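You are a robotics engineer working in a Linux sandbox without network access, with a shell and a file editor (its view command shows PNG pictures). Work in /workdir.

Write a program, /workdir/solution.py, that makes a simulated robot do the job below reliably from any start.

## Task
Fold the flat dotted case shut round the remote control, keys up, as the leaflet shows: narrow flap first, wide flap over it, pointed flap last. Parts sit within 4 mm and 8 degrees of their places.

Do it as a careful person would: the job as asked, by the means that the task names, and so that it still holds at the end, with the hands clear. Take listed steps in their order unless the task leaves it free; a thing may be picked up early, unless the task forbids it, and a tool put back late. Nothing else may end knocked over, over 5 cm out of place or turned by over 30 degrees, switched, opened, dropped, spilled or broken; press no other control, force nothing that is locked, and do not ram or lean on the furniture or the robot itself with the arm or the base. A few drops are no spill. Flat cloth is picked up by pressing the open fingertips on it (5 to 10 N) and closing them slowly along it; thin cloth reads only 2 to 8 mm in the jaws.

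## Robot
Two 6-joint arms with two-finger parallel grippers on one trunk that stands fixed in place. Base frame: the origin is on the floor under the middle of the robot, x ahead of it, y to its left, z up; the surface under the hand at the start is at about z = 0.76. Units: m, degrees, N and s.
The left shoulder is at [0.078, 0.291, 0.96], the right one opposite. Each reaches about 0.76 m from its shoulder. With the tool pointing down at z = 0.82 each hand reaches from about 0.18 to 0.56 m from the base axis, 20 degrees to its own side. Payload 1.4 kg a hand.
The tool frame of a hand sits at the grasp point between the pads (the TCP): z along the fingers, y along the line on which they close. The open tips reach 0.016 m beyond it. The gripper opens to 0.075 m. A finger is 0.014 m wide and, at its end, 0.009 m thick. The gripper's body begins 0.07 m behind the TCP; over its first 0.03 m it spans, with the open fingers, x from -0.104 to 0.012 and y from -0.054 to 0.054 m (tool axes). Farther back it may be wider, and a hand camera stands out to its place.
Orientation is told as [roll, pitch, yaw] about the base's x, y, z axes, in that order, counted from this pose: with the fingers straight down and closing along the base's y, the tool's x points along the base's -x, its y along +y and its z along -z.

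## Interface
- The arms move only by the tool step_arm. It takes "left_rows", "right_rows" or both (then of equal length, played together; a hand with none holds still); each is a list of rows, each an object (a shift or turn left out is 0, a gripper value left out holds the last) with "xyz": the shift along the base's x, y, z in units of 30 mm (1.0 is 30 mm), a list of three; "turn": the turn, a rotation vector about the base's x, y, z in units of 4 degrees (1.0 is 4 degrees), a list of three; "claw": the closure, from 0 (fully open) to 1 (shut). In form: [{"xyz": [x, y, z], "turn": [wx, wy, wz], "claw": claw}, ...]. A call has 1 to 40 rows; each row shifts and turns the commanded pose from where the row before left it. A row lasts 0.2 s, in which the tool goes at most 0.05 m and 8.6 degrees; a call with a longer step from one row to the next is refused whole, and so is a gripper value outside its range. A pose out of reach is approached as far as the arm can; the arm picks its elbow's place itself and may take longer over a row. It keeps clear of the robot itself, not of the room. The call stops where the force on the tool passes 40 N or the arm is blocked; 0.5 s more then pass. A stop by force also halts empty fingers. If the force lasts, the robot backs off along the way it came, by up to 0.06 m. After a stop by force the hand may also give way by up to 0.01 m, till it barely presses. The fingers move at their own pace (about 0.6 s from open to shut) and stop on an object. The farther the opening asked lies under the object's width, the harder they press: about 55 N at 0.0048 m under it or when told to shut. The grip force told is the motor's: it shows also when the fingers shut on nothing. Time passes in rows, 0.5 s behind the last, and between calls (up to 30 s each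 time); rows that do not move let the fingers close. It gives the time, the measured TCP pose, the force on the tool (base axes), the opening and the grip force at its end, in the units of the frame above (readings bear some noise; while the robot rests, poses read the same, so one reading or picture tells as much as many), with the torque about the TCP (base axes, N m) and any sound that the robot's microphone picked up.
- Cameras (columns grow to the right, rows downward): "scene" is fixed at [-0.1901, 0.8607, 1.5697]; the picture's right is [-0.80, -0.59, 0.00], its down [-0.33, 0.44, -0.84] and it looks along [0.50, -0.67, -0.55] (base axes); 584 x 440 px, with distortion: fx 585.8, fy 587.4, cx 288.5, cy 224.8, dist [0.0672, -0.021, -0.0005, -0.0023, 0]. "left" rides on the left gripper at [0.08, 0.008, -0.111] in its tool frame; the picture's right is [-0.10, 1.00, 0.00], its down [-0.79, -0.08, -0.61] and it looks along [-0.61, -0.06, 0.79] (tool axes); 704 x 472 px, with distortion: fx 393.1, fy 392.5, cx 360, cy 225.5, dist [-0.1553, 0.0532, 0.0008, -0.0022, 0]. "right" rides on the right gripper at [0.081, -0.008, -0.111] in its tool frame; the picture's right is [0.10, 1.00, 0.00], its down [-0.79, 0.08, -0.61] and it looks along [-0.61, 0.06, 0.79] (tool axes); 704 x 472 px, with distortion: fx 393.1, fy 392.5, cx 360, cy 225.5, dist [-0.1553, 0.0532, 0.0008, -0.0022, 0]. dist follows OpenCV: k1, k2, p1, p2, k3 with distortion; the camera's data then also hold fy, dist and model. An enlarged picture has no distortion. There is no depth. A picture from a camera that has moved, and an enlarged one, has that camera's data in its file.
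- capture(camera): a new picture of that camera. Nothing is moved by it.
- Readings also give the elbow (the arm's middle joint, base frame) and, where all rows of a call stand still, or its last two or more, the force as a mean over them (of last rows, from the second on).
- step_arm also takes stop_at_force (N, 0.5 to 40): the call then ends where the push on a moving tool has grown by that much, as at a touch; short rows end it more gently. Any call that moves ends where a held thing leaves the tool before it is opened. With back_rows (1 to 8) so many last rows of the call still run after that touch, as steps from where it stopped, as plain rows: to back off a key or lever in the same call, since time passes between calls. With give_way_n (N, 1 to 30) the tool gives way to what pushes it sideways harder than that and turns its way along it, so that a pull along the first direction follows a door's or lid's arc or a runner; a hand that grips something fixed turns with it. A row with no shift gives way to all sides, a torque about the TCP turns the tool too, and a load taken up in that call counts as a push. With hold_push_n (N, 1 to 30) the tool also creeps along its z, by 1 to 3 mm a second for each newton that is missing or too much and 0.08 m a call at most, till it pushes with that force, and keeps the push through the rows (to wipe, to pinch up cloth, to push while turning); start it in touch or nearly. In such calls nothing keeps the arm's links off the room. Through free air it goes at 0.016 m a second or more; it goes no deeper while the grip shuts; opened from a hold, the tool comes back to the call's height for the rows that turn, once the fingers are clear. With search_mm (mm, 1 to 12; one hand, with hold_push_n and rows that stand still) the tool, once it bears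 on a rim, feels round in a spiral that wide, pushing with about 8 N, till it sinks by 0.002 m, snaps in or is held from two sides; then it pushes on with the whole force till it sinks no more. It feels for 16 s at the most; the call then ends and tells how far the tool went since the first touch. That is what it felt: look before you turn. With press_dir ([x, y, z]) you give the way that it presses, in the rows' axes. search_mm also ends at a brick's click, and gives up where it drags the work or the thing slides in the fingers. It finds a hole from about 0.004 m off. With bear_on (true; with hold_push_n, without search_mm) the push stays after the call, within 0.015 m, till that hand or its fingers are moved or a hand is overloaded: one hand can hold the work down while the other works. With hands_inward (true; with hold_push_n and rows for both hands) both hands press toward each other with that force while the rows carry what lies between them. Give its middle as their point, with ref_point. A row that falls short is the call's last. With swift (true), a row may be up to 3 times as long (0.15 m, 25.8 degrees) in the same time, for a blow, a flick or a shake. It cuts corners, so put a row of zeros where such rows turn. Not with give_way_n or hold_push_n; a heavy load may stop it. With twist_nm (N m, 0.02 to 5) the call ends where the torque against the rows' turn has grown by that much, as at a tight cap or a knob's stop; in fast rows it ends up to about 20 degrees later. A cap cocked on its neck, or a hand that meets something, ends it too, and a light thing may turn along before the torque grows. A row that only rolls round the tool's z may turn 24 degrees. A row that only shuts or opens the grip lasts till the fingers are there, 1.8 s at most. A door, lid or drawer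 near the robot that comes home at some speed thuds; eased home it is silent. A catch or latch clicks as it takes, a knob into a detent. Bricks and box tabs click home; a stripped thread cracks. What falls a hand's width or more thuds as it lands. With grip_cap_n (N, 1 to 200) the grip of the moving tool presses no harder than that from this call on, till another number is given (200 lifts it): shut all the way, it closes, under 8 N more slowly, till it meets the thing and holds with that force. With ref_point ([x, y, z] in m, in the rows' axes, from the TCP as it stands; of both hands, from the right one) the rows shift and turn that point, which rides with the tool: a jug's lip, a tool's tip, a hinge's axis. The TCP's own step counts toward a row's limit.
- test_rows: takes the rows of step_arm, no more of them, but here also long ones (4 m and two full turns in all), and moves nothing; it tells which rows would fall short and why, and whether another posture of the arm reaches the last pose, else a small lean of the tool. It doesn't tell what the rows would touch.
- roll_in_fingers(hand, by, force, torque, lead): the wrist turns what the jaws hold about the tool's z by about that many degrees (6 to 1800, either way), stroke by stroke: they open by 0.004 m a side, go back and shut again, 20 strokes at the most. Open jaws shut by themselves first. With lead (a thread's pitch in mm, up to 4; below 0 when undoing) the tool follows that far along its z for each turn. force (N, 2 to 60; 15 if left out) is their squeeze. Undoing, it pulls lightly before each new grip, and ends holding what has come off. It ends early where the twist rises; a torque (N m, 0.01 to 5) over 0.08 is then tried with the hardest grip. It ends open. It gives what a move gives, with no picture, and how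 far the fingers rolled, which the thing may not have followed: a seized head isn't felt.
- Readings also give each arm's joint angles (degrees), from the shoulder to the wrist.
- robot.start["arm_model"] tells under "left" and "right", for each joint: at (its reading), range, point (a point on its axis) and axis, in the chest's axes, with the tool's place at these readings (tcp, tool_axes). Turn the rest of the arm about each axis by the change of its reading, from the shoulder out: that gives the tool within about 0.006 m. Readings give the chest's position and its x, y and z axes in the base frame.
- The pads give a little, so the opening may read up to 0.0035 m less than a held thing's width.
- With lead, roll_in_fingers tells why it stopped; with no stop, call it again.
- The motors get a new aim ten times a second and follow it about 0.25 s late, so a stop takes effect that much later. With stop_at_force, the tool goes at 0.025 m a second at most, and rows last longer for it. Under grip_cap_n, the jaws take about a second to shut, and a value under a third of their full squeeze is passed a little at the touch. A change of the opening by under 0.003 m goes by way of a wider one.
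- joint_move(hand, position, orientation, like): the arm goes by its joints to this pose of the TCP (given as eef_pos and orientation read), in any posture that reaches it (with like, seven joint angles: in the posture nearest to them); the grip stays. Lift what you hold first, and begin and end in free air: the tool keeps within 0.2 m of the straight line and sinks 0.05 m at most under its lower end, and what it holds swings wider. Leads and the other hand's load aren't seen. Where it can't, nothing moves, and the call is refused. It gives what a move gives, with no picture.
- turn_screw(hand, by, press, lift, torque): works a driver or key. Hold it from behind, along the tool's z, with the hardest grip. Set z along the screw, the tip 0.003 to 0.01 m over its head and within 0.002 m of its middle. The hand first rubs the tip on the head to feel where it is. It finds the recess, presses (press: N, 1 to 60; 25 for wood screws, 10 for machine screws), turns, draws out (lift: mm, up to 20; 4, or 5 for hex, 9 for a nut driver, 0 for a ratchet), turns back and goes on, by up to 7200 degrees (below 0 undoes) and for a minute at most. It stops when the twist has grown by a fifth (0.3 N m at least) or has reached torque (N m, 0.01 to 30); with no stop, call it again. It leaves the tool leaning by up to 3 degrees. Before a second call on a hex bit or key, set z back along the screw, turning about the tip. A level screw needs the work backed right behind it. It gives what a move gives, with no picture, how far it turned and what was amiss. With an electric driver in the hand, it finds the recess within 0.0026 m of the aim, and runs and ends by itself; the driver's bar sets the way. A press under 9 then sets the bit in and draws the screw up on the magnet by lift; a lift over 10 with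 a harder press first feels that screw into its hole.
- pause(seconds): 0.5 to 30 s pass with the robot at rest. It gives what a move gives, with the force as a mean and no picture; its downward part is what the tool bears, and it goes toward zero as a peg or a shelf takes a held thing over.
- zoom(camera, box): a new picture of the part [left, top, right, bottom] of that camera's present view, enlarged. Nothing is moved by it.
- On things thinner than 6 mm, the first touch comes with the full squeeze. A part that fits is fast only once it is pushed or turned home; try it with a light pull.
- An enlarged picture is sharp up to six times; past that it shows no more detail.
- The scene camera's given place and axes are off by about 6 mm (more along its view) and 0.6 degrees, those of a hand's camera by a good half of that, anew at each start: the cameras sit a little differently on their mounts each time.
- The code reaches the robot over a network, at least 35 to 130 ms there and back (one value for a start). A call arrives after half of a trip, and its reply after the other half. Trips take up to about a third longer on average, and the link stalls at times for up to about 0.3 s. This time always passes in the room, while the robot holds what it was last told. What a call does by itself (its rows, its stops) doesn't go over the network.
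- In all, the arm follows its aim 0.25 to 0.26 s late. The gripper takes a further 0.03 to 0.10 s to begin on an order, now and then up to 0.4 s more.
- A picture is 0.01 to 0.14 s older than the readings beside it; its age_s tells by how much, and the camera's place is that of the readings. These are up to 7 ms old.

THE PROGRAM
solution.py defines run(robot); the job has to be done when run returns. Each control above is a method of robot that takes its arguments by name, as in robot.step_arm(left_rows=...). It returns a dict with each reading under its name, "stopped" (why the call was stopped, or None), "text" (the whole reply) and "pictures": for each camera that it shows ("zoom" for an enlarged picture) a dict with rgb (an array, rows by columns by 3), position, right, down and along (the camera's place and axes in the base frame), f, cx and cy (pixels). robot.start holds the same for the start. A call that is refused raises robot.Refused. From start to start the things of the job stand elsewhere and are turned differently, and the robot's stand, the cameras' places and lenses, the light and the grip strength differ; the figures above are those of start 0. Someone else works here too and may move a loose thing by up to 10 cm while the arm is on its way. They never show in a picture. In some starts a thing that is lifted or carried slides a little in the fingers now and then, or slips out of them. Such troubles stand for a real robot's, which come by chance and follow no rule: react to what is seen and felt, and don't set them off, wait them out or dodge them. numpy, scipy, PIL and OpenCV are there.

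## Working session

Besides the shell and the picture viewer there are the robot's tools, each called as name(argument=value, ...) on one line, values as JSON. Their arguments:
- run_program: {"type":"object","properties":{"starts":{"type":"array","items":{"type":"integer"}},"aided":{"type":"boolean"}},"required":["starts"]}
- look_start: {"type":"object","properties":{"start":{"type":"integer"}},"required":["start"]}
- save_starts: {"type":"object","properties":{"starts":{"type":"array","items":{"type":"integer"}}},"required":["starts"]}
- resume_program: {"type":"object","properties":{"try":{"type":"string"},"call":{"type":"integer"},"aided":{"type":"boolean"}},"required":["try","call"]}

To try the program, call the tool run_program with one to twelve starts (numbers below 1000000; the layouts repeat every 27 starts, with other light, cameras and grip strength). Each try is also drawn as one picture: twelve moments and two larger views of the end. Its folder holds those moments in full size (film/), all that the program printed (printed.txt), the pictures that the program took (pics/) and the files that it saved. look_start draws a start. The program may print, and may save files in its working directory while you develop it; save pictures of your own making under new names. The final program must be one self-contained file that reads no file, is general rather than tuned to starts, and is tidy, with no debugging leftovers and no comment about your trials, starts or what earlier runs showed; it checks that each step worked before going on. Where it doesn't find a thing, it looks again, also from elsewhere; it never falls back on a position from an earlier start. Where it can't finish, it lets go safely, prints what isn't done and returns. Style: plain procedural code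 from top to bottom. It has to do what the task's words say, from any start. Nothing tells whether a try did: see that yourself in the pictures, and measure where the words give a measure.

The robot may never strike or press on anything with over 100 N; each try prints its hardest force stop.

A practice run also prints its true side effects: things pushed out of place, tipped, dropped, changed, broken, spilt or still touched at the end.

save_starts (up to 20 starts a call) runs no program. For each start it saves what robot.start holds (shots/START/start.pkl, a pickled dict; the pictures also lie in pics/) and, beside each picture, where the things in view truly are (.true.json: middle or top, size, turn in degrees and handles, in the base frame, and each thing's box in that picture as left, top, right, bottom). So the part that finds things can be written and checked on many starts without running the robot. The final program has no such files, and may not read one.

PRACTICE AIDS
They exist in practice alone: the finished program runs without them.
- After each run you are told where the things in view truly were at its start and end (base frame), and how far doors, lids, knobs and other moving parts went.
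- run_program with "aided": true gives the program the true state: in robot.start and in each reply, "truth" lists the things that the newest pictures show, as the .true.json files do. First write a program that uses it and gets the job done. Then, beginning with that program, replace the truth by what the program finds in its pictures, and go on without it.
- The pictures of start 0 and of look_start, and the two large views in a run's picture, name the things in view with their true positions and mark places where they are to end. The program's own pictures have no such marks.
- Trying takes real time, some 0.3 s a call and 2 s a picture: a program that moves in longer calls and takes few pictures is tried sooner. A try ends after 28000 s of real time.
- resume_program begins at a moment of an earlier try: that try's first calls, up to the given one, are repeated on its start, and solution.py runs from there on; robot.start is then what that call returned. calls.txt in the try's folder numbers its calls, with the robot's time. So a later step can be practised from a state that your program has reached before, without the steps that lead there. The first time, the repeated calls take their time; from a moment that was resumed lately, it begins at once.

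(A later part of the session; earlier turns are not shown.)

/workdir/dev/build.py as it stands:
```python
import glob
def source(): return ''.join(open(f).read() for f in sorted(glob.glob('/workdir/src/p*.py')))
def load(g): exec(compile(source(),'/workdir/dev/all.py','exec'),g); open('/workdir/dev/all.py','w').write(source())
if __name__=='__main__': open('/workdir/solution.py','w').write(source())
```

View /tmp/a.png

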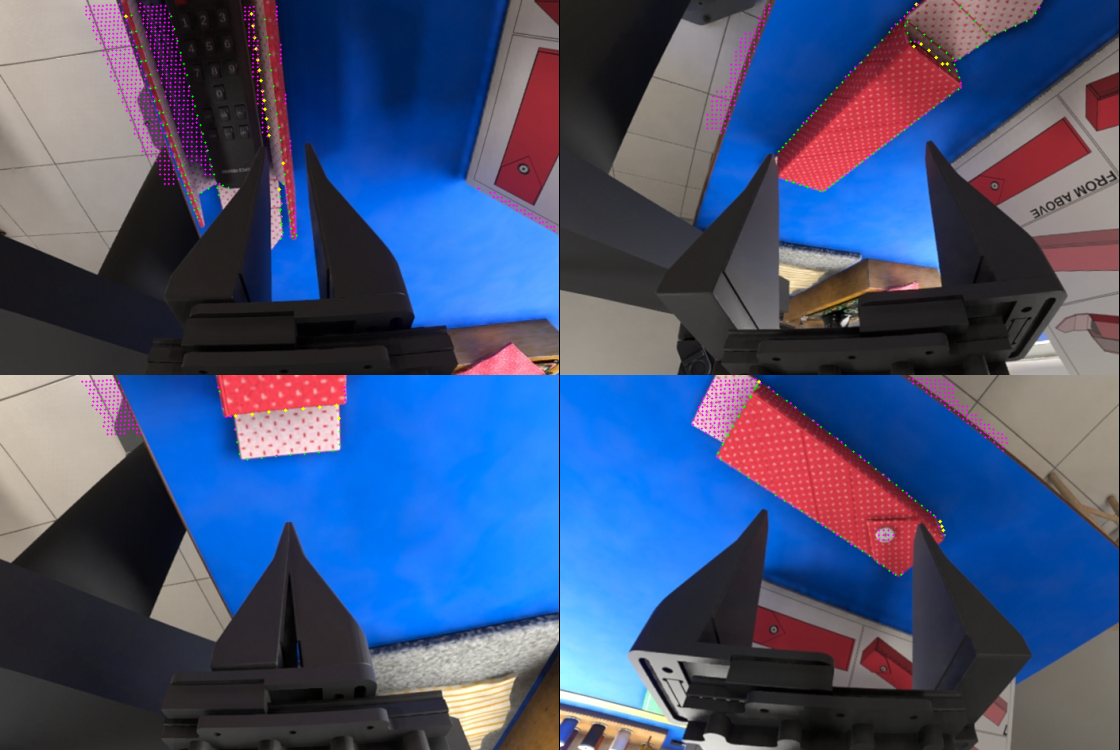

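```bash
cd /workdir && ls && ls src dev && wc -l src/*.py && cat solution.py && cat src/p1_model.py
```

```text
dev
pics
runs
shots
solution.py
src
start0
dev:
C
L
S
__pycache__
all.py
build.py
data.py
ed.py
exp.py
fits.pkl
found.pkl
hook.py
ld.py
lib.py
mont.py
places.py
remfit.py
show.py
state.pkl
state2.pkl
state3.pkl
state4.pkl
t1.py
t10.py
t11.py
t12.py
t13.py
t2.py
t3.py
t4.py
t5.py
t6.py
t7.py
t8.py
t9.py
table.py
top.py
vis.py

src:
p1_model.py
p2_vision.py
p3_motion.py
p4_plan.py
p5_steps.py
p6_main.py
  267 src/p1_model.py
  357 src/p2_vision.py
  116 src/p3_motion.py
  320 src/p4_plan.py
  382 src/p5_steps.py
  184 src/p6_main.py
 1626 total
import sys; sys.path.insert(0,'/workdir/dev')
import build,hook,traceback; build.load(globals())
real_run=run
def run(robot):
    spy=hook.install(globals(),robot,['look_at_remote','rake','drag','carry_remote','push','carry','squeeze','choose_place']); spy.verbose=1
    try:
        real_run(spy)
    except Exception: spy.log(traceback.format_exc())
    spy.save()
"""Fold the flat dotted case shut round the remote control.

The case, the remote and the leaflet are modelled as solids and fitted to the edges in the pictures. The same fit
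learns how far the arms and cameras are off. Every fold is planned from the fitted state and looked at afterwards.
Lengths are in metres and angles in degrees.
"""
from itertools import product
from types import SimpleNamespace

import cv2
import numpy as np
from numpy.linalg import norm
from scipy.spatial import ConvexHull
from scipy.spatial.transform import Rotation

st = SimpleNamespace()


class Trouble(Exception):
    pass


# ---------------------------------------------------------------- geometry

X, Y, UP = np.eye(3)
DOWNWARD = np.diag([-1.0, 1.0, -1.0])
TABLE_Z = 0.76
WORK_FAR, WORK_RIGHT, WORK_CORNER = 0.78, -0.47, 0.98


def spin(vector):
    return cv2.Rodrigues(np.radians(np.asarray(vector, float)))[0]


def spin_between(start, end):
    return np.degrees(Rotation.from_matrix(end @ start.T).as_rotvec())


def euler(angles):
    return spin(UP * angles[2]) @ spin(Y * angles[1]) @ spin(X * angles[0])


def euler_of(R):
    return Rotation.from_matrix(R).as_euler("xyz", degrees=True)


def wrap(degrees):
    return (degrees + 180) % 360 - 180


def heading(vector):
    return np.degrees(np.arctan2(vector[1], vector[0]))


def ray_at(level, degrees):
    return level * np.cos(np.radians(degrees)) + UP * np.sin(np.radians(degrees))


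# ---------------------------------------------------------------- the arms

SIDE = {"left": 1, "right": -1}
JOINT_LOW = np.array([-148, -88, 14, -88, 2, -118.0])
JOINT_HIGH = np.array([173, 118, 175, 88, 178, 118.0])
JOINT_AT = np.array([[0.06, 0, 0.919], [0.08, 0, 0.96], [0.08, 0, 1.224], [0.02, 0, 1.469], [0.02, 0, 1.543],
                     [0.02, 0, 1.543]])
JOINT_PLAY = np.array([0.27, 0.75, 0.52, 0.36, 0.24, 0.38])
TIP = 0.016
MAX_OPENING = 0.075


def chain(hand, q):
    """Tool position and axes, and each joint's point and axis."""
    s = SIDE[hand]
    R, shift, points, axes = np.eye(3), np.zeros(3), [], []
    for at, axis, turn in zip(JOINT_AT + Y * 0.3 * s, (-s * UP, Y, Y, Y, -s * X, Y), q):
        points.append(R @ at + shift)
        axes.append(R @ axis)
        R = R @ spin(axis * turn)
        shift = points[-1] - R @ at
    return R @ [0.064, 0.1337 * s, 1.543] + shift, R @ spin(X * 90 * s), np.array(points), np.array(axes)


def forward(hand, q):
    return chain(hand, q)[:2]


def inverse(hand, p, R):
    s = SIDE[hand]
    wrist = p - R @ [0.044, 0, 0.1663] - [0.06, 0.3 * s, 0.96]
    azimuth = np.arctan2(wrist[1], wrist[0])
    out = np.array([np.cos(azimuth), np.sin(azimuth), 0])
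    pitch = np.arctan2(R[:, 2] @ out, R[2, 2]) % (2 * np.pi)
    r, h = wrist @ out - 0.02 - 0.074 * np.sin(pitch), wrist[2] - 0.074 * np.cos(pitch)
    upper, fore = 0.264, 0.25224
    cosine = (r * r + h * h - upper ** 2 - fore ** 2) / (2 * upper * fore)
    if abs(cosine) > 1:
        return None
    shoulder = np.arctan2(r, h) - np.arctan2(fore * np.sqrt(1 - cosine ** 2), upper + fore * cosine)
    elbow = np.arccos(cosine) + np.radians(13.76)
    ahead = np.cos(pitch) * out - np.sin(pitch) * UP
    lean = np.pi / 2 + s * np.arcsin(R[1, 2] * out[0] - R[0, 2] * out[1])
    roll = -s * np.arctan2(ahead @ -R[:, 1], ahead @ R[:, 0])
    return np.degrees([-s * azimuth, shoulder, elbow, pitch - shoulder - elbow, lean, roll])


def weight_torques(hand, q):
    p, R, points, axes = chain(hand, q)
    masses = [(1.2, (points[1] + points[2]) / 2, 2), (1.0, (points[2] + points[3]) / 2, 3), (0.45, points[3], 4),
              (0.4, points[4], 5), (0.7, p - R @ [0.044, 0, 0.1], 6)]
    return sum(9.81 * mass * (np.arange(6) < carried) * ((at - points)[:, 0] * axes[:, 1] - (at - points)[:, 1] * axes[:, 0])
               for mass, at, carried in masses)


# ---------------------------------------------------------------- what is estimated

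CASE, CREASES, REMOTE, LEAFLET, JITTER = (np.arange(*r) for r in ((0, 6), (6, 13), (13, 19), (19, 25), (25, 31)))
MOUNT = {"left": np.arange(31, 37), "right": np.arange(37, 43), "scene": np.arange(43, 49)}
OFFSET = {"left": np.arange(49, 55), "right": np.arange(55, 61)}
SAG = {"left": np.arange(61, 67), "right": np.arange(67, 73)}
POSE_STEP = [1e-4] * 3 + [0.03] * 3
STEP = np.array(POSE_STEP + [0.03] * 7 + POSE_STEP * 6 + [0.03] * 24)
PLANAR = [0, 1, 5]
THINGS = np.r_[CASE, CREASES, REMOTE]


def assume(indices, values, spreads):
    """Forget what was known of these quantities and start from the given values."""
    st.x[indices] = values
    st.P[indices, :] = st.P[:, indices] = 0
    st.P[indices, indices] = np.square(spreads)


def doubt(indices, spreads):
    st.P[indices, indices] += np.square(spreads)


def spread(indices):
    return np.sqrt(st.P[indices, indices])


def assume_on_table(thing, place, yaw, metres, degrees):
    assume(thing, [place[0], place[1], TABLE_Z, 0, 0, yaw], [metres, metres, 0.0002, 0.1, 0.05, degrees])


def joint_error(hand, q, x):
    return x[OFFSET[hand]] + x[SAG[hand]] * weight_torques(hand, q)


# ---------------------------------------------------------------- the things as solids

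TABLE, PINK, RED, BLACK, PAPER = range(5)
(BASE, NARROW_SIDE, NARROW_FLAP, WIDE_SIDE, WIDE_FLAP, SHORT_END, HEAD_END, POINTED_FLAP,
 REMOTE_BODY, LEAFLET_BODY) = range(10)
PANELS = list(range(8))
NAME = ["base", "narrow side", "narrow flap", "wide side", "wide flap", "short end", "head end", "pointed flap"]
SKIN = 0.0014
HINGE_Z = 0.0017
FLOOR = HINGE_Z + SKIN
REMOTE_TOP = 0.016
RED_KEY = np.array([-0.068, -0.012, 0.017])
LENGTH = [0, 0.0234, 0.044, 0.0273, 0.0548, 0.0283, 0.0313, 0.062]
HALF_WIDTH = [0, 0.0908, 0.0908, 0.0908, 0.0908, 0.0287, 0.0287, 0.027]
HINGE = {NARROW_SIDE: (BASE, -90, 0.027), NARROW_FLAP: (NARROW_SIDE, 0, LENGTH[NARROW_SIDE]),
         WIDE_SIDE: (BASE, 90, 0.027), WIDE_FLAP: (WIDE_SIDE, 0, LENGTH[WIDE_SIDE]),
         SHORT_END: (BASE, 180, 0.093), HEAD_END: (BASE, 0, 0.093), POINTED_FLAP: (HEAD_END, 0, LENGTH[HEAD_END])}


def solid(rings, spacing=0.008):
    """The convex hull of some outlines, with points along those outlines."""
    rings = np.array(rings, float)
    points, ways = [], []
    for ring in rings:
        for a, b in zip(ring, np.roll(ring, -1, 0)):
            n = max(1, round(norm(b - a) / spacing))
            points += [a + (b - a) * (i + 0.5) / n for i in range(n)]
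            ways += [(b - a) / n] * n
    planes = np.unique(ConvexHull(rings.reshape(-1, 3)).equations.round(6), axis=0)
    return SimpleNamespace(planes=planes, points=np.array(points), ways=np.array(ways))


def sheet(outline):
    return solid([[(a, b, z) for a, b in outline] for z in (-SKIN, SKIN)])


def rectangle(start, end, half):
    return [(start, -half), (end, -half), (end, half), (start, half)]


def remote_ring(inset, z, corner=0.0125):
    return [np.array([a * (0.0876 - corner), b * (0.0226 - corner), z]) + spin(UP * (90 * k + t))[:, 0] * (corner - inset)
            for k, (a, b) in enumerate([(1, 1), (-1, 1), (-1, -1), (1, -1)]) for t in (0, 30, 60, 90)]


def on_leaflet(across, up):
    return Y * across + ray_at(X, 117) * up


SOLIDS = ([sheet(rectangle(-0.093, 0.093, 0.027))]
          + [sheet(rectangle(0, LENGTH[i], HALF_WIDTH[i])) for i in range(1, 7)]
          + [sheet([(0, -0.027), (0.03, -0.027), (LENGTH[POINTED_FLAP], 0), (0.03, 0.027), (0, 0.027)]),
             solid([remote_ring(*ring) for ring in ((0.0027, 0.0012), (0, 0.005), (0, 0.0127), (0.002, 0.0154))]),
             solid([[on_leaflet(a, b) - X * depth for a, b in ((-0.21, 0), (0.21, 0), (0.21, 0.297), (-0.21, 0.297))]
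                    for depth in (0, 0.003)], 0.02)])


def crease(panel):
    return CREASES[panel - 1]


def angle(panel):
    return st.x[crease(panel)]


def elevation(panel):
    return 0 if panel == BASE else angle(panel) + elevation(HINGE[panel][0])


def outward(panel):
    parent, turn, _ = HINGE[panel]
    return spin(UP * (st.x[CASE[5]] + turn))[:, 0] if parent == BASE else outward(parent)


def changed(indices, values, x=None):
    x = (st.x if x is None else x).copy()
    x[indices] = values
    return x


def frames(x):
    """Axes and origin of each solid. A panel's x runs away from its crease and its z out of its inner face.
    The remote's x runs away from its red key; once it lies in the case, its pose is counted from the case's."""
    R = euler(x[CASE[3:]])
    poses = [(R, x[CASE[:3]] + R[:, 2] * HINGE_Z)]
    for panel, (parent, turn, reach) in HINGE.items():
        R, origin = poses[parent]
        R = R @ spin(UP * turn)
        poses.append((R @ spin(-Y * x[crease(panel)]), origin + R[:, 0] * reach))
    return poses + [(euler(pose[3:]), pose[:3]) for pose in (x[REMOTE] + x[CASE] * st.remote_in, x[LEAFLET])]


def placed(poses, owner, local):
    R, origin = np.array([pose[0] for pose in poses]), np.array([pose[1] for pose in poses])
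    return np.einsum("nij,nj->ni", R[owner], local) + origin[owner]


def outline_of(parts, x):
    poses = frames(x)
    return np.vstack([SOLIDS[part].points @ poses[part][0].T + poses[part][1] for part in parts])


def cast(eye, rays, poses, parts):
    """What each ray meets first: its colour, its distance and the solid."""
    colour, depth, owner = np.full(len(rays), TABLE), np.full(len(rays), 9.0), np.full(len(rays), -1)
    for part in parts:
        R, origin = poses[part]
        planes = SOLIDS[part].planes
        slope = rays @ R @ planes[:, :3].T
        t = -(planes[:, :3] @ ((eye - origin) @ R) + planes[:, 3]) / np.where(slope == 0, 1e-9, slope)
        enter = np.where(slope < 0, t, -9)
        near = enter.max(1)
        hit = (near < np.where(slope >= 0, t, 9).min(1)) & (near < depth) & (near > 0)
        inner = planes[enter[hit].argmax(1), 2] > 0.9
        colour[hit] = {REMOTE_BODY: BLACK, LEAFLET_BODY: PAPER}.get(part, np.where(inner, PINK, RED))
        depth[hit], owner[hit] = near[hit], part
    return colour, depth, owner
```

```bash
cd /workdir && cat src/p2_vision.py
```

```text
# ---------------------------------------------------------------- pictures

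SHADE = np.array([[10, 80, 190], [215, 180, 175], [165, 35, 45], [45, 45, 45], [190, 190, 190.0]])
CONTRAST = np.zeros((5, 5, 3))
for (one, two), weights in {(TABLE, PINK): (1, 0, -1), (TABLE, RED): (1, 0, -1), (TABLE, BLACK): (1, 0, -1),
                              (TABLE, PAPER): (1, 0, -1), (PINK, RED): (1, -1.25, 0), (BLACK, PINK): (1, 0, 0),
                              (BLACK, RED): (1, -1, 0)}.items():
    CONTRAST[one, two], CONTRAST[two, one] = weights, -np.array(weights)

FINGER_HULLS = [[(0.007, 0, 0.016), (-0.009, 0, 0.016), (0.007, 0.003, 0.016), (-0.009, 0.003, 0.016),
                 (0.008, 0, -0.014), (-0.03, 0, -0.014), (0.008, 0.007, -0.014), (-0.03, 0.007, -0.014)],
                [(0.008, 0, -0.014), (-0.03, 0, -0.014), (0.008, 0.007, -0.014), (-0.03, 0.007, -0.014),
                 (0.009, 0, -0.066), (-0.085, 0, -0.066), (0.009, 0.029, -0.066), (-0.085, 0.029, -0.066)]]
FINGER_EDGES = [((4.9, 2.74, 16), (7, 6.32, -13.9), 14), ((7, 6.32, -13.9), (7, 21.4, -50), 14),
                ((-52.7, 0, -50), (-26.7, 0, -10), 10), ((-26.7, 0, -10), (-7.5, 0, 16), 8),
                ((-7.5, 0, 16), (4.9, 0, 16), 5), ((4.9, 0, 16), (4.9, 2.74, 16), 1)]


def camera_pose(pic, x):
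    """Where the camera truly was, by the estimate x."""
    R = pic.axes @ spin(x[MOUNT[pic.name][3:]])
    eye = pic.eye + pic.axes @ x[MOUNT[pic.name][:3]]
    if pic.name in SIDE:
        p, tool = forward(pic.name, pic.q + x[OFFSET[pic.name]] + x[SAG[pic.name]] * pic.torques)
        turn = tool @ pic.tool[1].T
        eye, R = p + turn @ (eye - pic.tool[0]), turn @ R
    return eye + x[JITTER[:3]], R @ spin(x[JITTER[3:]])


def project(pic, camera, points):
    local = (points - camera[0]) @ camera[1]
    a, b = (local[:, :2] / np.maximum(local[:, 2:], 0.01)).clip(-1.6, 1.6).T
    k1, k2, p1, p2, k3 = pic.dist
    r = a * a + b * b
    gain = 1 + r * (k1 + r * (k2 + r * k3))
    return np.c_[a * gain + 2 * p1 * a * b + p2 * (r + 2 * a * a), b * gain + p1 * (r + 2 * b * b) + 2 * p2 * a * b] * pic.f + pic.c


def sample(image, uv):
    flat = uv.reshape(len(uv), -1, 2).astype(np.float32)
    values = cv2.remap(image, flat[..., 0], flat[..., 1], cv2.INTER_LINEAR)
    return values.reshape(uv.shape[:-1] + image.shape[2:])


def in_view(pic, uv):
    return sample(pic.clear, uv) > 0.99


def fixed_camera(pic, x):
    """The camera's pose in the frame of its hand."""
    p, R = pic.tool
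    return (pic.eye + pic.axes @ x[MOUNT[pic.name][:3]] - p) @ R, R.T @ pic.axes @ spin(x[MOUNT[pic.name][3:]])


def blank_fingers(pic):
    hulls = [(np.array(hull) + Y * pic.opening / 2) * [1, s, 1] for hull in FINGER_HULLS for s in (1, -1)]
    hulls.append(np.array(list(product((0.012, -0.1), (-0.056, 0.056), (-0.058, -0.085)))))
    mask = np.zeros(pic.rgb.shape[:2], np.uint8)
    for hull in hulls:
        cv2.fillConvexPoly(mask, cv2.convexHull(project(pic, fixed_camera(pic, st.x), hull).astype(np.int32)), 1)
    grow = 2 * int(4 + 4000 * spread(MOUNT[pic.name][0])) + 1
    pic.clear[cv2.dilate(mask, np.ones((grow, grow), np.uint8)) > 0] = 0


def soft(value):
    return 0.5 + 0.5 * np.tanh(value)


def picture_from(name, data, reply):
    pic = SimpleNamespace(name=name, eye=np.array(data["position"]), dist=data.get("dist", np.zeros(5)),
                          axes=np.array([data["right"], data["down"], data["along"]]).T,
                          f=np.array([data["f"], data.get("fy", data["f"])]), c=np.array([data["cx"], data["cy"]]),
                          rgb=cv2.GaussianBlur(data["rgb"].astype(np.float32), (0, 0), 0.7))
    pic.clear = np.zeros(pic.rgb.shape[:2], np.float32)
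    pic.clear[4:-4, 4:-4] = 1
    r, g, b = cv2.GaussianBlur(pic.rgb, (0, 0), 1.0).transpose(2, 0, 1)
    cyan = (2 * g + b) / 3
    pic.blue = soft(((cyan - r) / (cyan + r + 20) / np.clip(0.37 - b / 700, 0.034, 0.15) - 1) / 0.45)
    pic.redness = (r - g) / (r + g + 20)
    pic.red = soft((pic.redness - 0.3) / 0.08) * soft(((r - b) / (r + b + 20) - 0.1) / 0.08)
    pic.light = np.maximum(pic.blue, np.clip(r / 170, 0, 1))
    if name in SIDE:
        pic.q = read_joints(name, reply)
        pic.tool, pic.torques = forward(name, pic.q), weight_torques(name, pic.q)
        pic.opening = reply[name + "_grip_width"]
        blank_fingers(pic)
    assume(JITTER, 0, [0.0005] * 3 + [0.12] * 3)
    return pic


def read_joints(hand, reply):
    q = inverse(hand, np.array(reply[hand + "_eef_pos"]), euler(reply[hand + "_orientation"]) @ DOWNWARD)
    return np.delete(reply[hand + "_joint angles"], 2) if q is None else q


def edge_points(pic, x, parts):
    """The points on the outlines of these solids at which the picture should show an edge or a crease line."""
    poses, camera = frames(x), camera_pose(pic, x)
    owner = np.concatenate([np.full(len(SOLIDS[part].points), part) for part in parts])
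    local, way = np.vstack([SOLIDS[part].points for part in parts]), np.vstack([SOLIDS[part].ways for part in parts])
    line = (owner > BASE) & (owner <= POINTED_FLAP) & (local[:, 0] == 0) & (local[:, 2] > 0)
    local[line, 0] = SKIN * np.tan(np.radians(x[crease(owner[line])]) / 2)
    points = placed(poses, owner, local)
    tangent = placed(poses, owner, local + way) - points
    distance = norm(points - camera[0], axis=1)
    ray = (points - camera[0]) / distance[:, None]
    aside = np.cross(ray, tangent)
    aside /= norm(aside, axis=1)[:, None] * pic.f[0]
    colour, depth, _ = cast(camera[0], np.vstack([ray + aside * k for k in (-3.5, -0.6, 0.6, 3.5)]), poses,
                           {*st.present, *parts})
    far, near, near_other, far_other = colour.reshape(4, -1)
    weights = CONTRAST[far, far_other]
    step = ((SHADE[near_other] - SHADE[near]) * weights).sum(1) > 0.5 * ((SHADE[far_other] - SHADE[far]) * weights).sum(1)
    step &= ~line
    line &= (far == PINK) & (far_other == PINK)
    weights[line] = CONTRAST[PINK, RED]
    uv = project(pic, camera, points)
    along = project(pic, camera, points + tangent / 2) - project(pic, camera, points - tangent / 2)
    normal = along[:, ::-1] * [-1, 1] / (norm(along, axis=1)[:, None] + 1e-9)
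    normal *= np.sign(((project(pic, camera, points + aside * distance[:, None]) - uv) * normal).sum(1))[:, None]
    keep = (step | line) & (depth.reshape(4, -1)[1:3].min(0) > distance - 0.003)
    keep &= (ray @ camera[1][:, 2] > 0.55) & in_view(pic, uv)
    return SimpleNamespace(owner=owner[keep], local=local[keep], uv=uv[keep], along=along[keep], normal=normal[keep],
                           weights=weights[keep], line=line[keep])


def best_offsets(score, liking):
    """For each row the place of the best peak, counted from the middle, and its liking."""
    k = liking[:, 1:-1].argmax(1) + 1
    rows = np.arange(len(k))
    before, top, after = score[rows, k - 1], score[rows, k], score[rows, k + 1]
    fine = np.clip((after - before) / (2 * (2 * top - before - after) + 1e-6), -0.5, 0.5)
    return k - score.shape[1] // 2 + fine, liking[rows, k] * (top >= before) * (top >= after)


def find_edges(pic, edges, reach):
    offsets = np.arange(-reach - 3, reach + 4)
    grid = (edges.uv[:, None, None] + offsets[None, :, None, None] * edges.normal[:, None, None]
            + np.linspace(-0.5, 0.5, 9)[None, None, :, None] * edges.along[:, None, None])
    rgb = sample(pic.rgb, grid)
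    value = (rgb * edges.weights[:, None, None]).sum(3)
    level = rgb.max(3).mean(2)
    rise = np.median(value[:, 4:-2] - value[:, 2:-4], axis=2)
    ridge = np.sort(value[:, 3:-3] - (value[:, :-6] + value[:, 6:]) / 2, axis=2)[:, :, 2]
    score = np.where(edges.line[:, None], ridge, rise) * in_view(pic, grid[:, 3:-3, 4])
    level = np.maximum(level[:, :-6], level[:, 6:]) + 15
    shift, strength = best_offsets(score, score / level * np.exp(-0.5 * (offsets[3:-3] / reach) ** 2))
    return shift, strength > 0.04


def solve(x, P, across, shift, found, reach, active):
    """One robust step that joins the measured edge shifts with what is already known."""
    root = np.linalg.cholesky(P)
    J = np.array([across(x + STEP * (np.arange(len(x)) == k)) / STEP[k] for k in active]).T @ root[active]
    prior, d = np.linalg.solve(root, x - st.x), np.zeros(len(x))
    for scale in np.array([1, 0.5, 0.3, 0.2, 0.2]) * (reach + 1):
        w = found / (1 + ((shift - J @ d) / scale) ** 2) ** 2 / (0.7 + 0.15 * reach) ** 2
        H = J.T @ (J * w[:, None]) + np.eye(len(x))
        d = np.linalg.solve(H, J.T @ (w * shift) - prior)
    P = root @ np.linalg.solve(H, root.T)
    return x + root @ d, (P + P.T) / 2, found & (abs(shift - J @ d) < 1.5)


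def fit_edges(pic, parts, x, prior):
    active = np.r_[THINGS, LEAFLET, JITTER, MOUNT[pic.name]]
    if pic.name in SIDE:
        active = np.r_[active, OFFSET[pic.name], SAG[pic.name]]
    for reach in (16, 10, 6, 4, 3) if pic.name in SIDE else (8, 6, 4, 3):
        edges = edge_points(pic, x, parts)
        if len(edges.uv) < 10:
            return SimpleNamespace(x=st.x, P=st.P, share=0.0, seen=np.zeros(10), met=np.zeros(10))
        across = lambda y: ((project(pic, camera_pose(pic, y), placed(frames(y), edges.owner, edges.local))
                             - edges.uv) * edges.normal).sum(1)
        x, P, met = solve(x, prior, across, *find_edges(pic, edges, reach), reach, active)
        x[CREASES] = x[CREASES].clip(-3, 108)
    return SimpleNamespace(x=x, P=P, share=met.mean(), edges=edges, hits=met, seen=np.bincount(edges.owner, minlength=10),
                           met=np.bincount(edges.owner[met], minlength=10))


def fit(pic, parts, start):
    """Fit these solids to the picture. Where the outcome is a surprise, the things have moved, not the cameras."""
    result = fit_edges(pic, parts, start, st.P)
    change = result.x - st.x
    if change @ np.linalg.solve(st.P, change) > 60:
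        change = np.maximum(abs(change), abs(start - st.x))[THINGS]
        result = fit_edges(pic, parts, start, st.P + np.diag(changed(THINGS, 4 * change ** 2, 0 * start)))
    return result


def adopt(result):
    st.x, st.P = result.x, result.P


def fit_fingers(pic):
    """Learn from the outline of the open fingers how the hand's camera sits."""
    spans = [(np.array(a) / 1000 + Y * pic.opening / 2, np.subtract(b, a) / 1000 / n, i, s)
             for a, b, n in FINGER_EDGES for i in range(n) for s in (1, -1)]
    points = np.array([(a + way * (i + 0.5)) * [1, s, 1] for a, way, i, s in spans])
    ways = np.array([way * [1, s, 1] * s for _, way, _, s in spans])
    mount, bright = MOUNT[pic.name], pic.rgb.max(2)

    def outline(x):
        camera = fixed_camera(pic, x)
        uv = project(pic, camera, points)
        along = project(pic, camera, points + ways / 10) - uv
        return uv, along[:, ::-1] * [1, -1] / norm(along, axis=1)[:, None]

    def contrast(x):
        uv, normal = outline(x)
        return np.tanh((sample(bright, uv + 2 * normal) - sample(bright, uv - 2 * normal)) / 25).sum()

    tries = [st.x.copy() for _ in range(13 * 13 * 7)]
    for x, offset in zip(tries, product(np.linspace(-3, 3, 13), np.linspace(-3, 3, 13), np.linspace(-3, 3, 7))):
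        x[mount[:3]] += spread(mount[:3]) * offset
    x = max(tries, key=contrast)
    for reach in (5, 4, 3, 3):
        uv, normal = outline(x)
        values = sample(bright, uv[:, None] + np.arange(-reach - 1, reach + 2)[None, :, None] * normal[:, None])
        shift, strength = best_offsets(*[values[:, 2:] - values[:, :-2]] * 2)
        x, P, met = solve(x, st.P, lambda y: ((outline(y)[0] - uv) * normal).sum(1), shift, strength > 12, reach, mount)
    if met.mean() > 0.7:
        st.x, st.P = x, P
    return met.mean() > 0.7


def sweep(pic, layers, centre, radius, yaws, cell, count=4):
    """The best few places and yaws on the table for a set of marks, each layer being a picture and its points."""
    camera = camera_pose(pic, st.x)
    n = int(radius / cell) + 1
    pad = int(max(norm(points[:, :2], axis=1).max() for _, points in layers) / cell) + 2
    axis = np.arange(-n - pad, n + pad + 1) * cell
    ground = np.dstack(np.meshgrid(axis + centre[0], axis + centre[1], [TABLE_Z], indexing="ij")).reshape(-1, 3)
    total = np.zeros((len(yaws), 2 * n + 1, 2 * n + 1), np.float32)
    for image, points in layers:
        levels = np.round(points[:, 2] / 0.005).astype(int)
        for level in set(levels):
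            uv = project(pic, camera, ground + UP * level * 0.005).reshape(len(axis), -1, 2)
            flat = sample(image * pic.clear, uv) / len(points)
            for k, yaw in enumerate(yaws):
                for i, j in np.round(points[levels == level] @ spin(UP * yaw).T / cell).astype(int)[:, :2] + pad:
                    total[k] += flat[i:i + 2 * n + 1, j:j + 2 * n + 1]
    x, y = np.meshgrid(centre[0] + axis[pad:-pad], centre[1] + axis[pad:-pad], indexing="ij")
    total[:, (x > WORK_FAR) | (y < WORK_RIGHT) | (x - y > WORK_CORNER)] = -9
    found, m = [], int(0.025 / cell)
    for _ in range(count):
        k, i, j = np.unravel_index(total.argmax(), total.shape)
        found.append([centre[0] + (i - n) * cell, centre[1] + (j - n) * cell, yaws[k]])
        total[abs(wrap(yaws - yaws[k])) < 25, max(0, i - m):i + m + 1, max(0, j - m):j + m + 1] = -9
    return found


def case_layers(pic):
    """Marks just inside the case's outline, which should not be blue, and just outside, which should."""
    poses, inner, outer = frames(changed(CASE, 0)), [], []
    for panel in PANELS:
        half = len(SOLIDS[panel].points) // 2
        points, ways = SOLIDS[panel].points[:half] * [1, 1, 0], SOLIDS[panel].ways[:half]
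        out = np.cross(ways, UP) / norm(ways, axis=1)[:, None]
        inner.append(placed(poses, np.full(half, panel), points - out * 0.006))
        outer.append(placed(poses, np.full(half, panel), points + out * 0.009))
    inner, outer = np.vstack(inner), np.vstack(outer)
    for a, b in product((-0.005, 0.005), repeat=2):
        outer = outer[cast(UP * 3, outer + [a, b, -3], poses, PANELS)[0] == TABLE]
    return [(1 - 2 * pic.blue, inner[::2]), (2 * pic.blue - 1, outer)]


def remote_layers(ground):
    """Marks on the remote, where the ground should not show, and round it, where it should."""
    rows = np.linspace(-0.07, 0.07, 9)
    return [(1 - 2 * ground, np.array(remote_ring(0.007, 0.014) + list(product(rows, (-0.015, 0, 0.015), [0.014])))),
            (2 * ground - 1, np.array(remote_ring(-0.016, 0.005) + list(product(rows, (-0.04, 0.04), [0.005]))))]


def leaflet_layers(pic):
    """Marks on the leaflet's red drawings, on its blank paper, and on the table before it."""
    bars = [((-0.18, 0.143), (-0.11, 0.121)), ((-0.045, 0.155), (0.023, 0.136)), ((-0.05, 0.072), (0.05, 0.042)),
            ((0.08, 0.047), (0.185, 0.047))]
    across = np.linspace(-0.195, 0.195, 14)
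    return [(2 * pic.red - 1, np.array([on_leaflet(*point) for bar in bars for point in np.linspace(*bar, 8)])),
            (1 - 2 * (pic.red + pic.blue), np.array([on_leaflet(a, b) for a in across for b in (0.01, 0.1, 0.185)])),
            (pic.blue - 0.5, np.array([(0.012, a, 0) for a in across]))]


def shown_at(pic, image, points):
    return sample(image * pic.clear, project(pic, camera_pose(pic, st.x), points))


def colour_clues(pic):
    """Rays through the surroundings of the case, and how badly each colour would suit what they show."""
    eye, axes = camera_pose(pic, st.x)
    grid = np.dstack(np.meshgrid(np.arange(-420, 420, 6), np.arange(-270, 270, 6), pic.f[:1]))
    rays = grid.reshape(-1, 3) @ axes.T
    rays /= norm(rays, axis=1)[:, None]
    used = (norm(np.cross(rays, case_middle() - eye), axis=1) < 0.25) & (rays[:, 2] < -0.1) & (shown_at(pic, 1, eye + rays) > 0.99)
    rays = rays[used]
    if len(rays) < 50:
        return None
    blue, light, redness = (shown_at(pic, image, eye + rays) for image in (pic.blue, pic.light, cv2.blur(pic.redness, (5, 5))))
    red, pale = soft((redness - 0.33) / 0.05), soft((0.18 - redness) / 0.05)
    bare = on_map(cv2.erode(st.free, np.ones((5, 5))), eye + rays * ((TABLE_Z - eye[2]) / rays[:, 2:]))
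    costs = [(1 - blue) * bare, blue + 0.6 * red + 0.4 * (light < 0.3), np.maximum(blue, 0.7 * pale),
             blue + red + 0.3 * (light > 0.95), 0 * blue]
    return SimpleNamespace(rays=rays @ axes, costs=np.array(costs).T, used=used.reshape(grid.shape[:2]))


def misfit(pic, clues, x):
    """Where the picture has other colours than the state x would give: how much of it lies at the case,
    as a share of the case's area, and how much there is in all."""
    eye, axes = camera_pose(pic, x)
    colour, _, owner = cast(eye, clues.rays @ axes.T, frames(x), st.present)
    costs, case = clues.costs[np.arange(len(colour)), colour], np.zeros(clues.used.shape, np.uint8)
    case[clues.used] = np.isin(owner, PANELS)
    return costs[cv2.dilate(case, np.ones((7, 7)))[clues.used] > 0].sum() / (case.sum() + 100), costs.sum() / 1500


def refolded(pic, clues, x):
    """The state x with the creases that suit the picture's colours best."""
    eye, axes = camera_pose(pic, x)
    rays = clues.rays @ axes.T
    for chain_of in [(WIDE_SIDE, WIDE_FLAP), (NARROW_SIDE, NARROW_FLAP), (HEAD_END, POINTED_FLAP), (SHORT_END,)]:
        rest, limit, _ = cast(eye, rays, frames(x), [part for part in st.present if part not in chain_of])
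        creases = crease(np.array(chain_of))

        def cost(angles):
            colour, depth, _ = cast(eye, rays, frames(changed(creases, angles, x)), chain_of)
            return (clues.costs[np.arange(len(rays)), np.where(depth < limit, colour, rest)].sum()
                    + 0.2 * abs(angles - st.x[creases]).sum())

        best = min([x[creases]] + list(np.array(list(product(range(4, 105, 12), repeat=len(creases))))), key=cost)
        x = changed(creases, min(best + np.array(list(product((0, -4, 4), repeat=len(creases)))), key=cost), x)
    return x


# ---------------------------------------------------------------- the free part of the table

CELL = 0.01
MAP = np.dstack(np.meshgrid(np.arange(0.1, 0.9, CELL), np.arange(-0.6, 0.6, CELL), [TABLE_Z], indexing="ij")).reshape(80, -1, 3)


def on_map(image, points):
    return sample(image, (points - MAP[0, 0])[:, 1::-1] / CELL)


def map_of(parts):
    """The cells under these solids."""
    return (cast(UP * 9, MAP.reshape(-1, 3) - UP * 9, frames(st.x), parts)[2] >= 0).reshape(MAP.shape[:2]).astype(np.uint8)


def note_free_table(pic, parts):
    blue = shown_at(pic, pic.blue, MAP.reshape(-1, 3)).reshape(MAP.shape[:2])
    st.free = np.maximum(st.free, (blue > 0.7) | (cv2.dilate(map_of(parts), np.ones((5, 5))) > 0))


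def depth_in(cells):
    """For each cell how far inside the given ones it is, below zero outside them."""
    inside, outside = (cv2.distanceTransform(mask.astype(np.uint8), cv2.DIST_L2, 5) for mask in (cells > 0, cells == 0))
    return (np.where(cells > 0, inside - 0.5, 0.5 - outside) * CELL).astype(np.float32)
```

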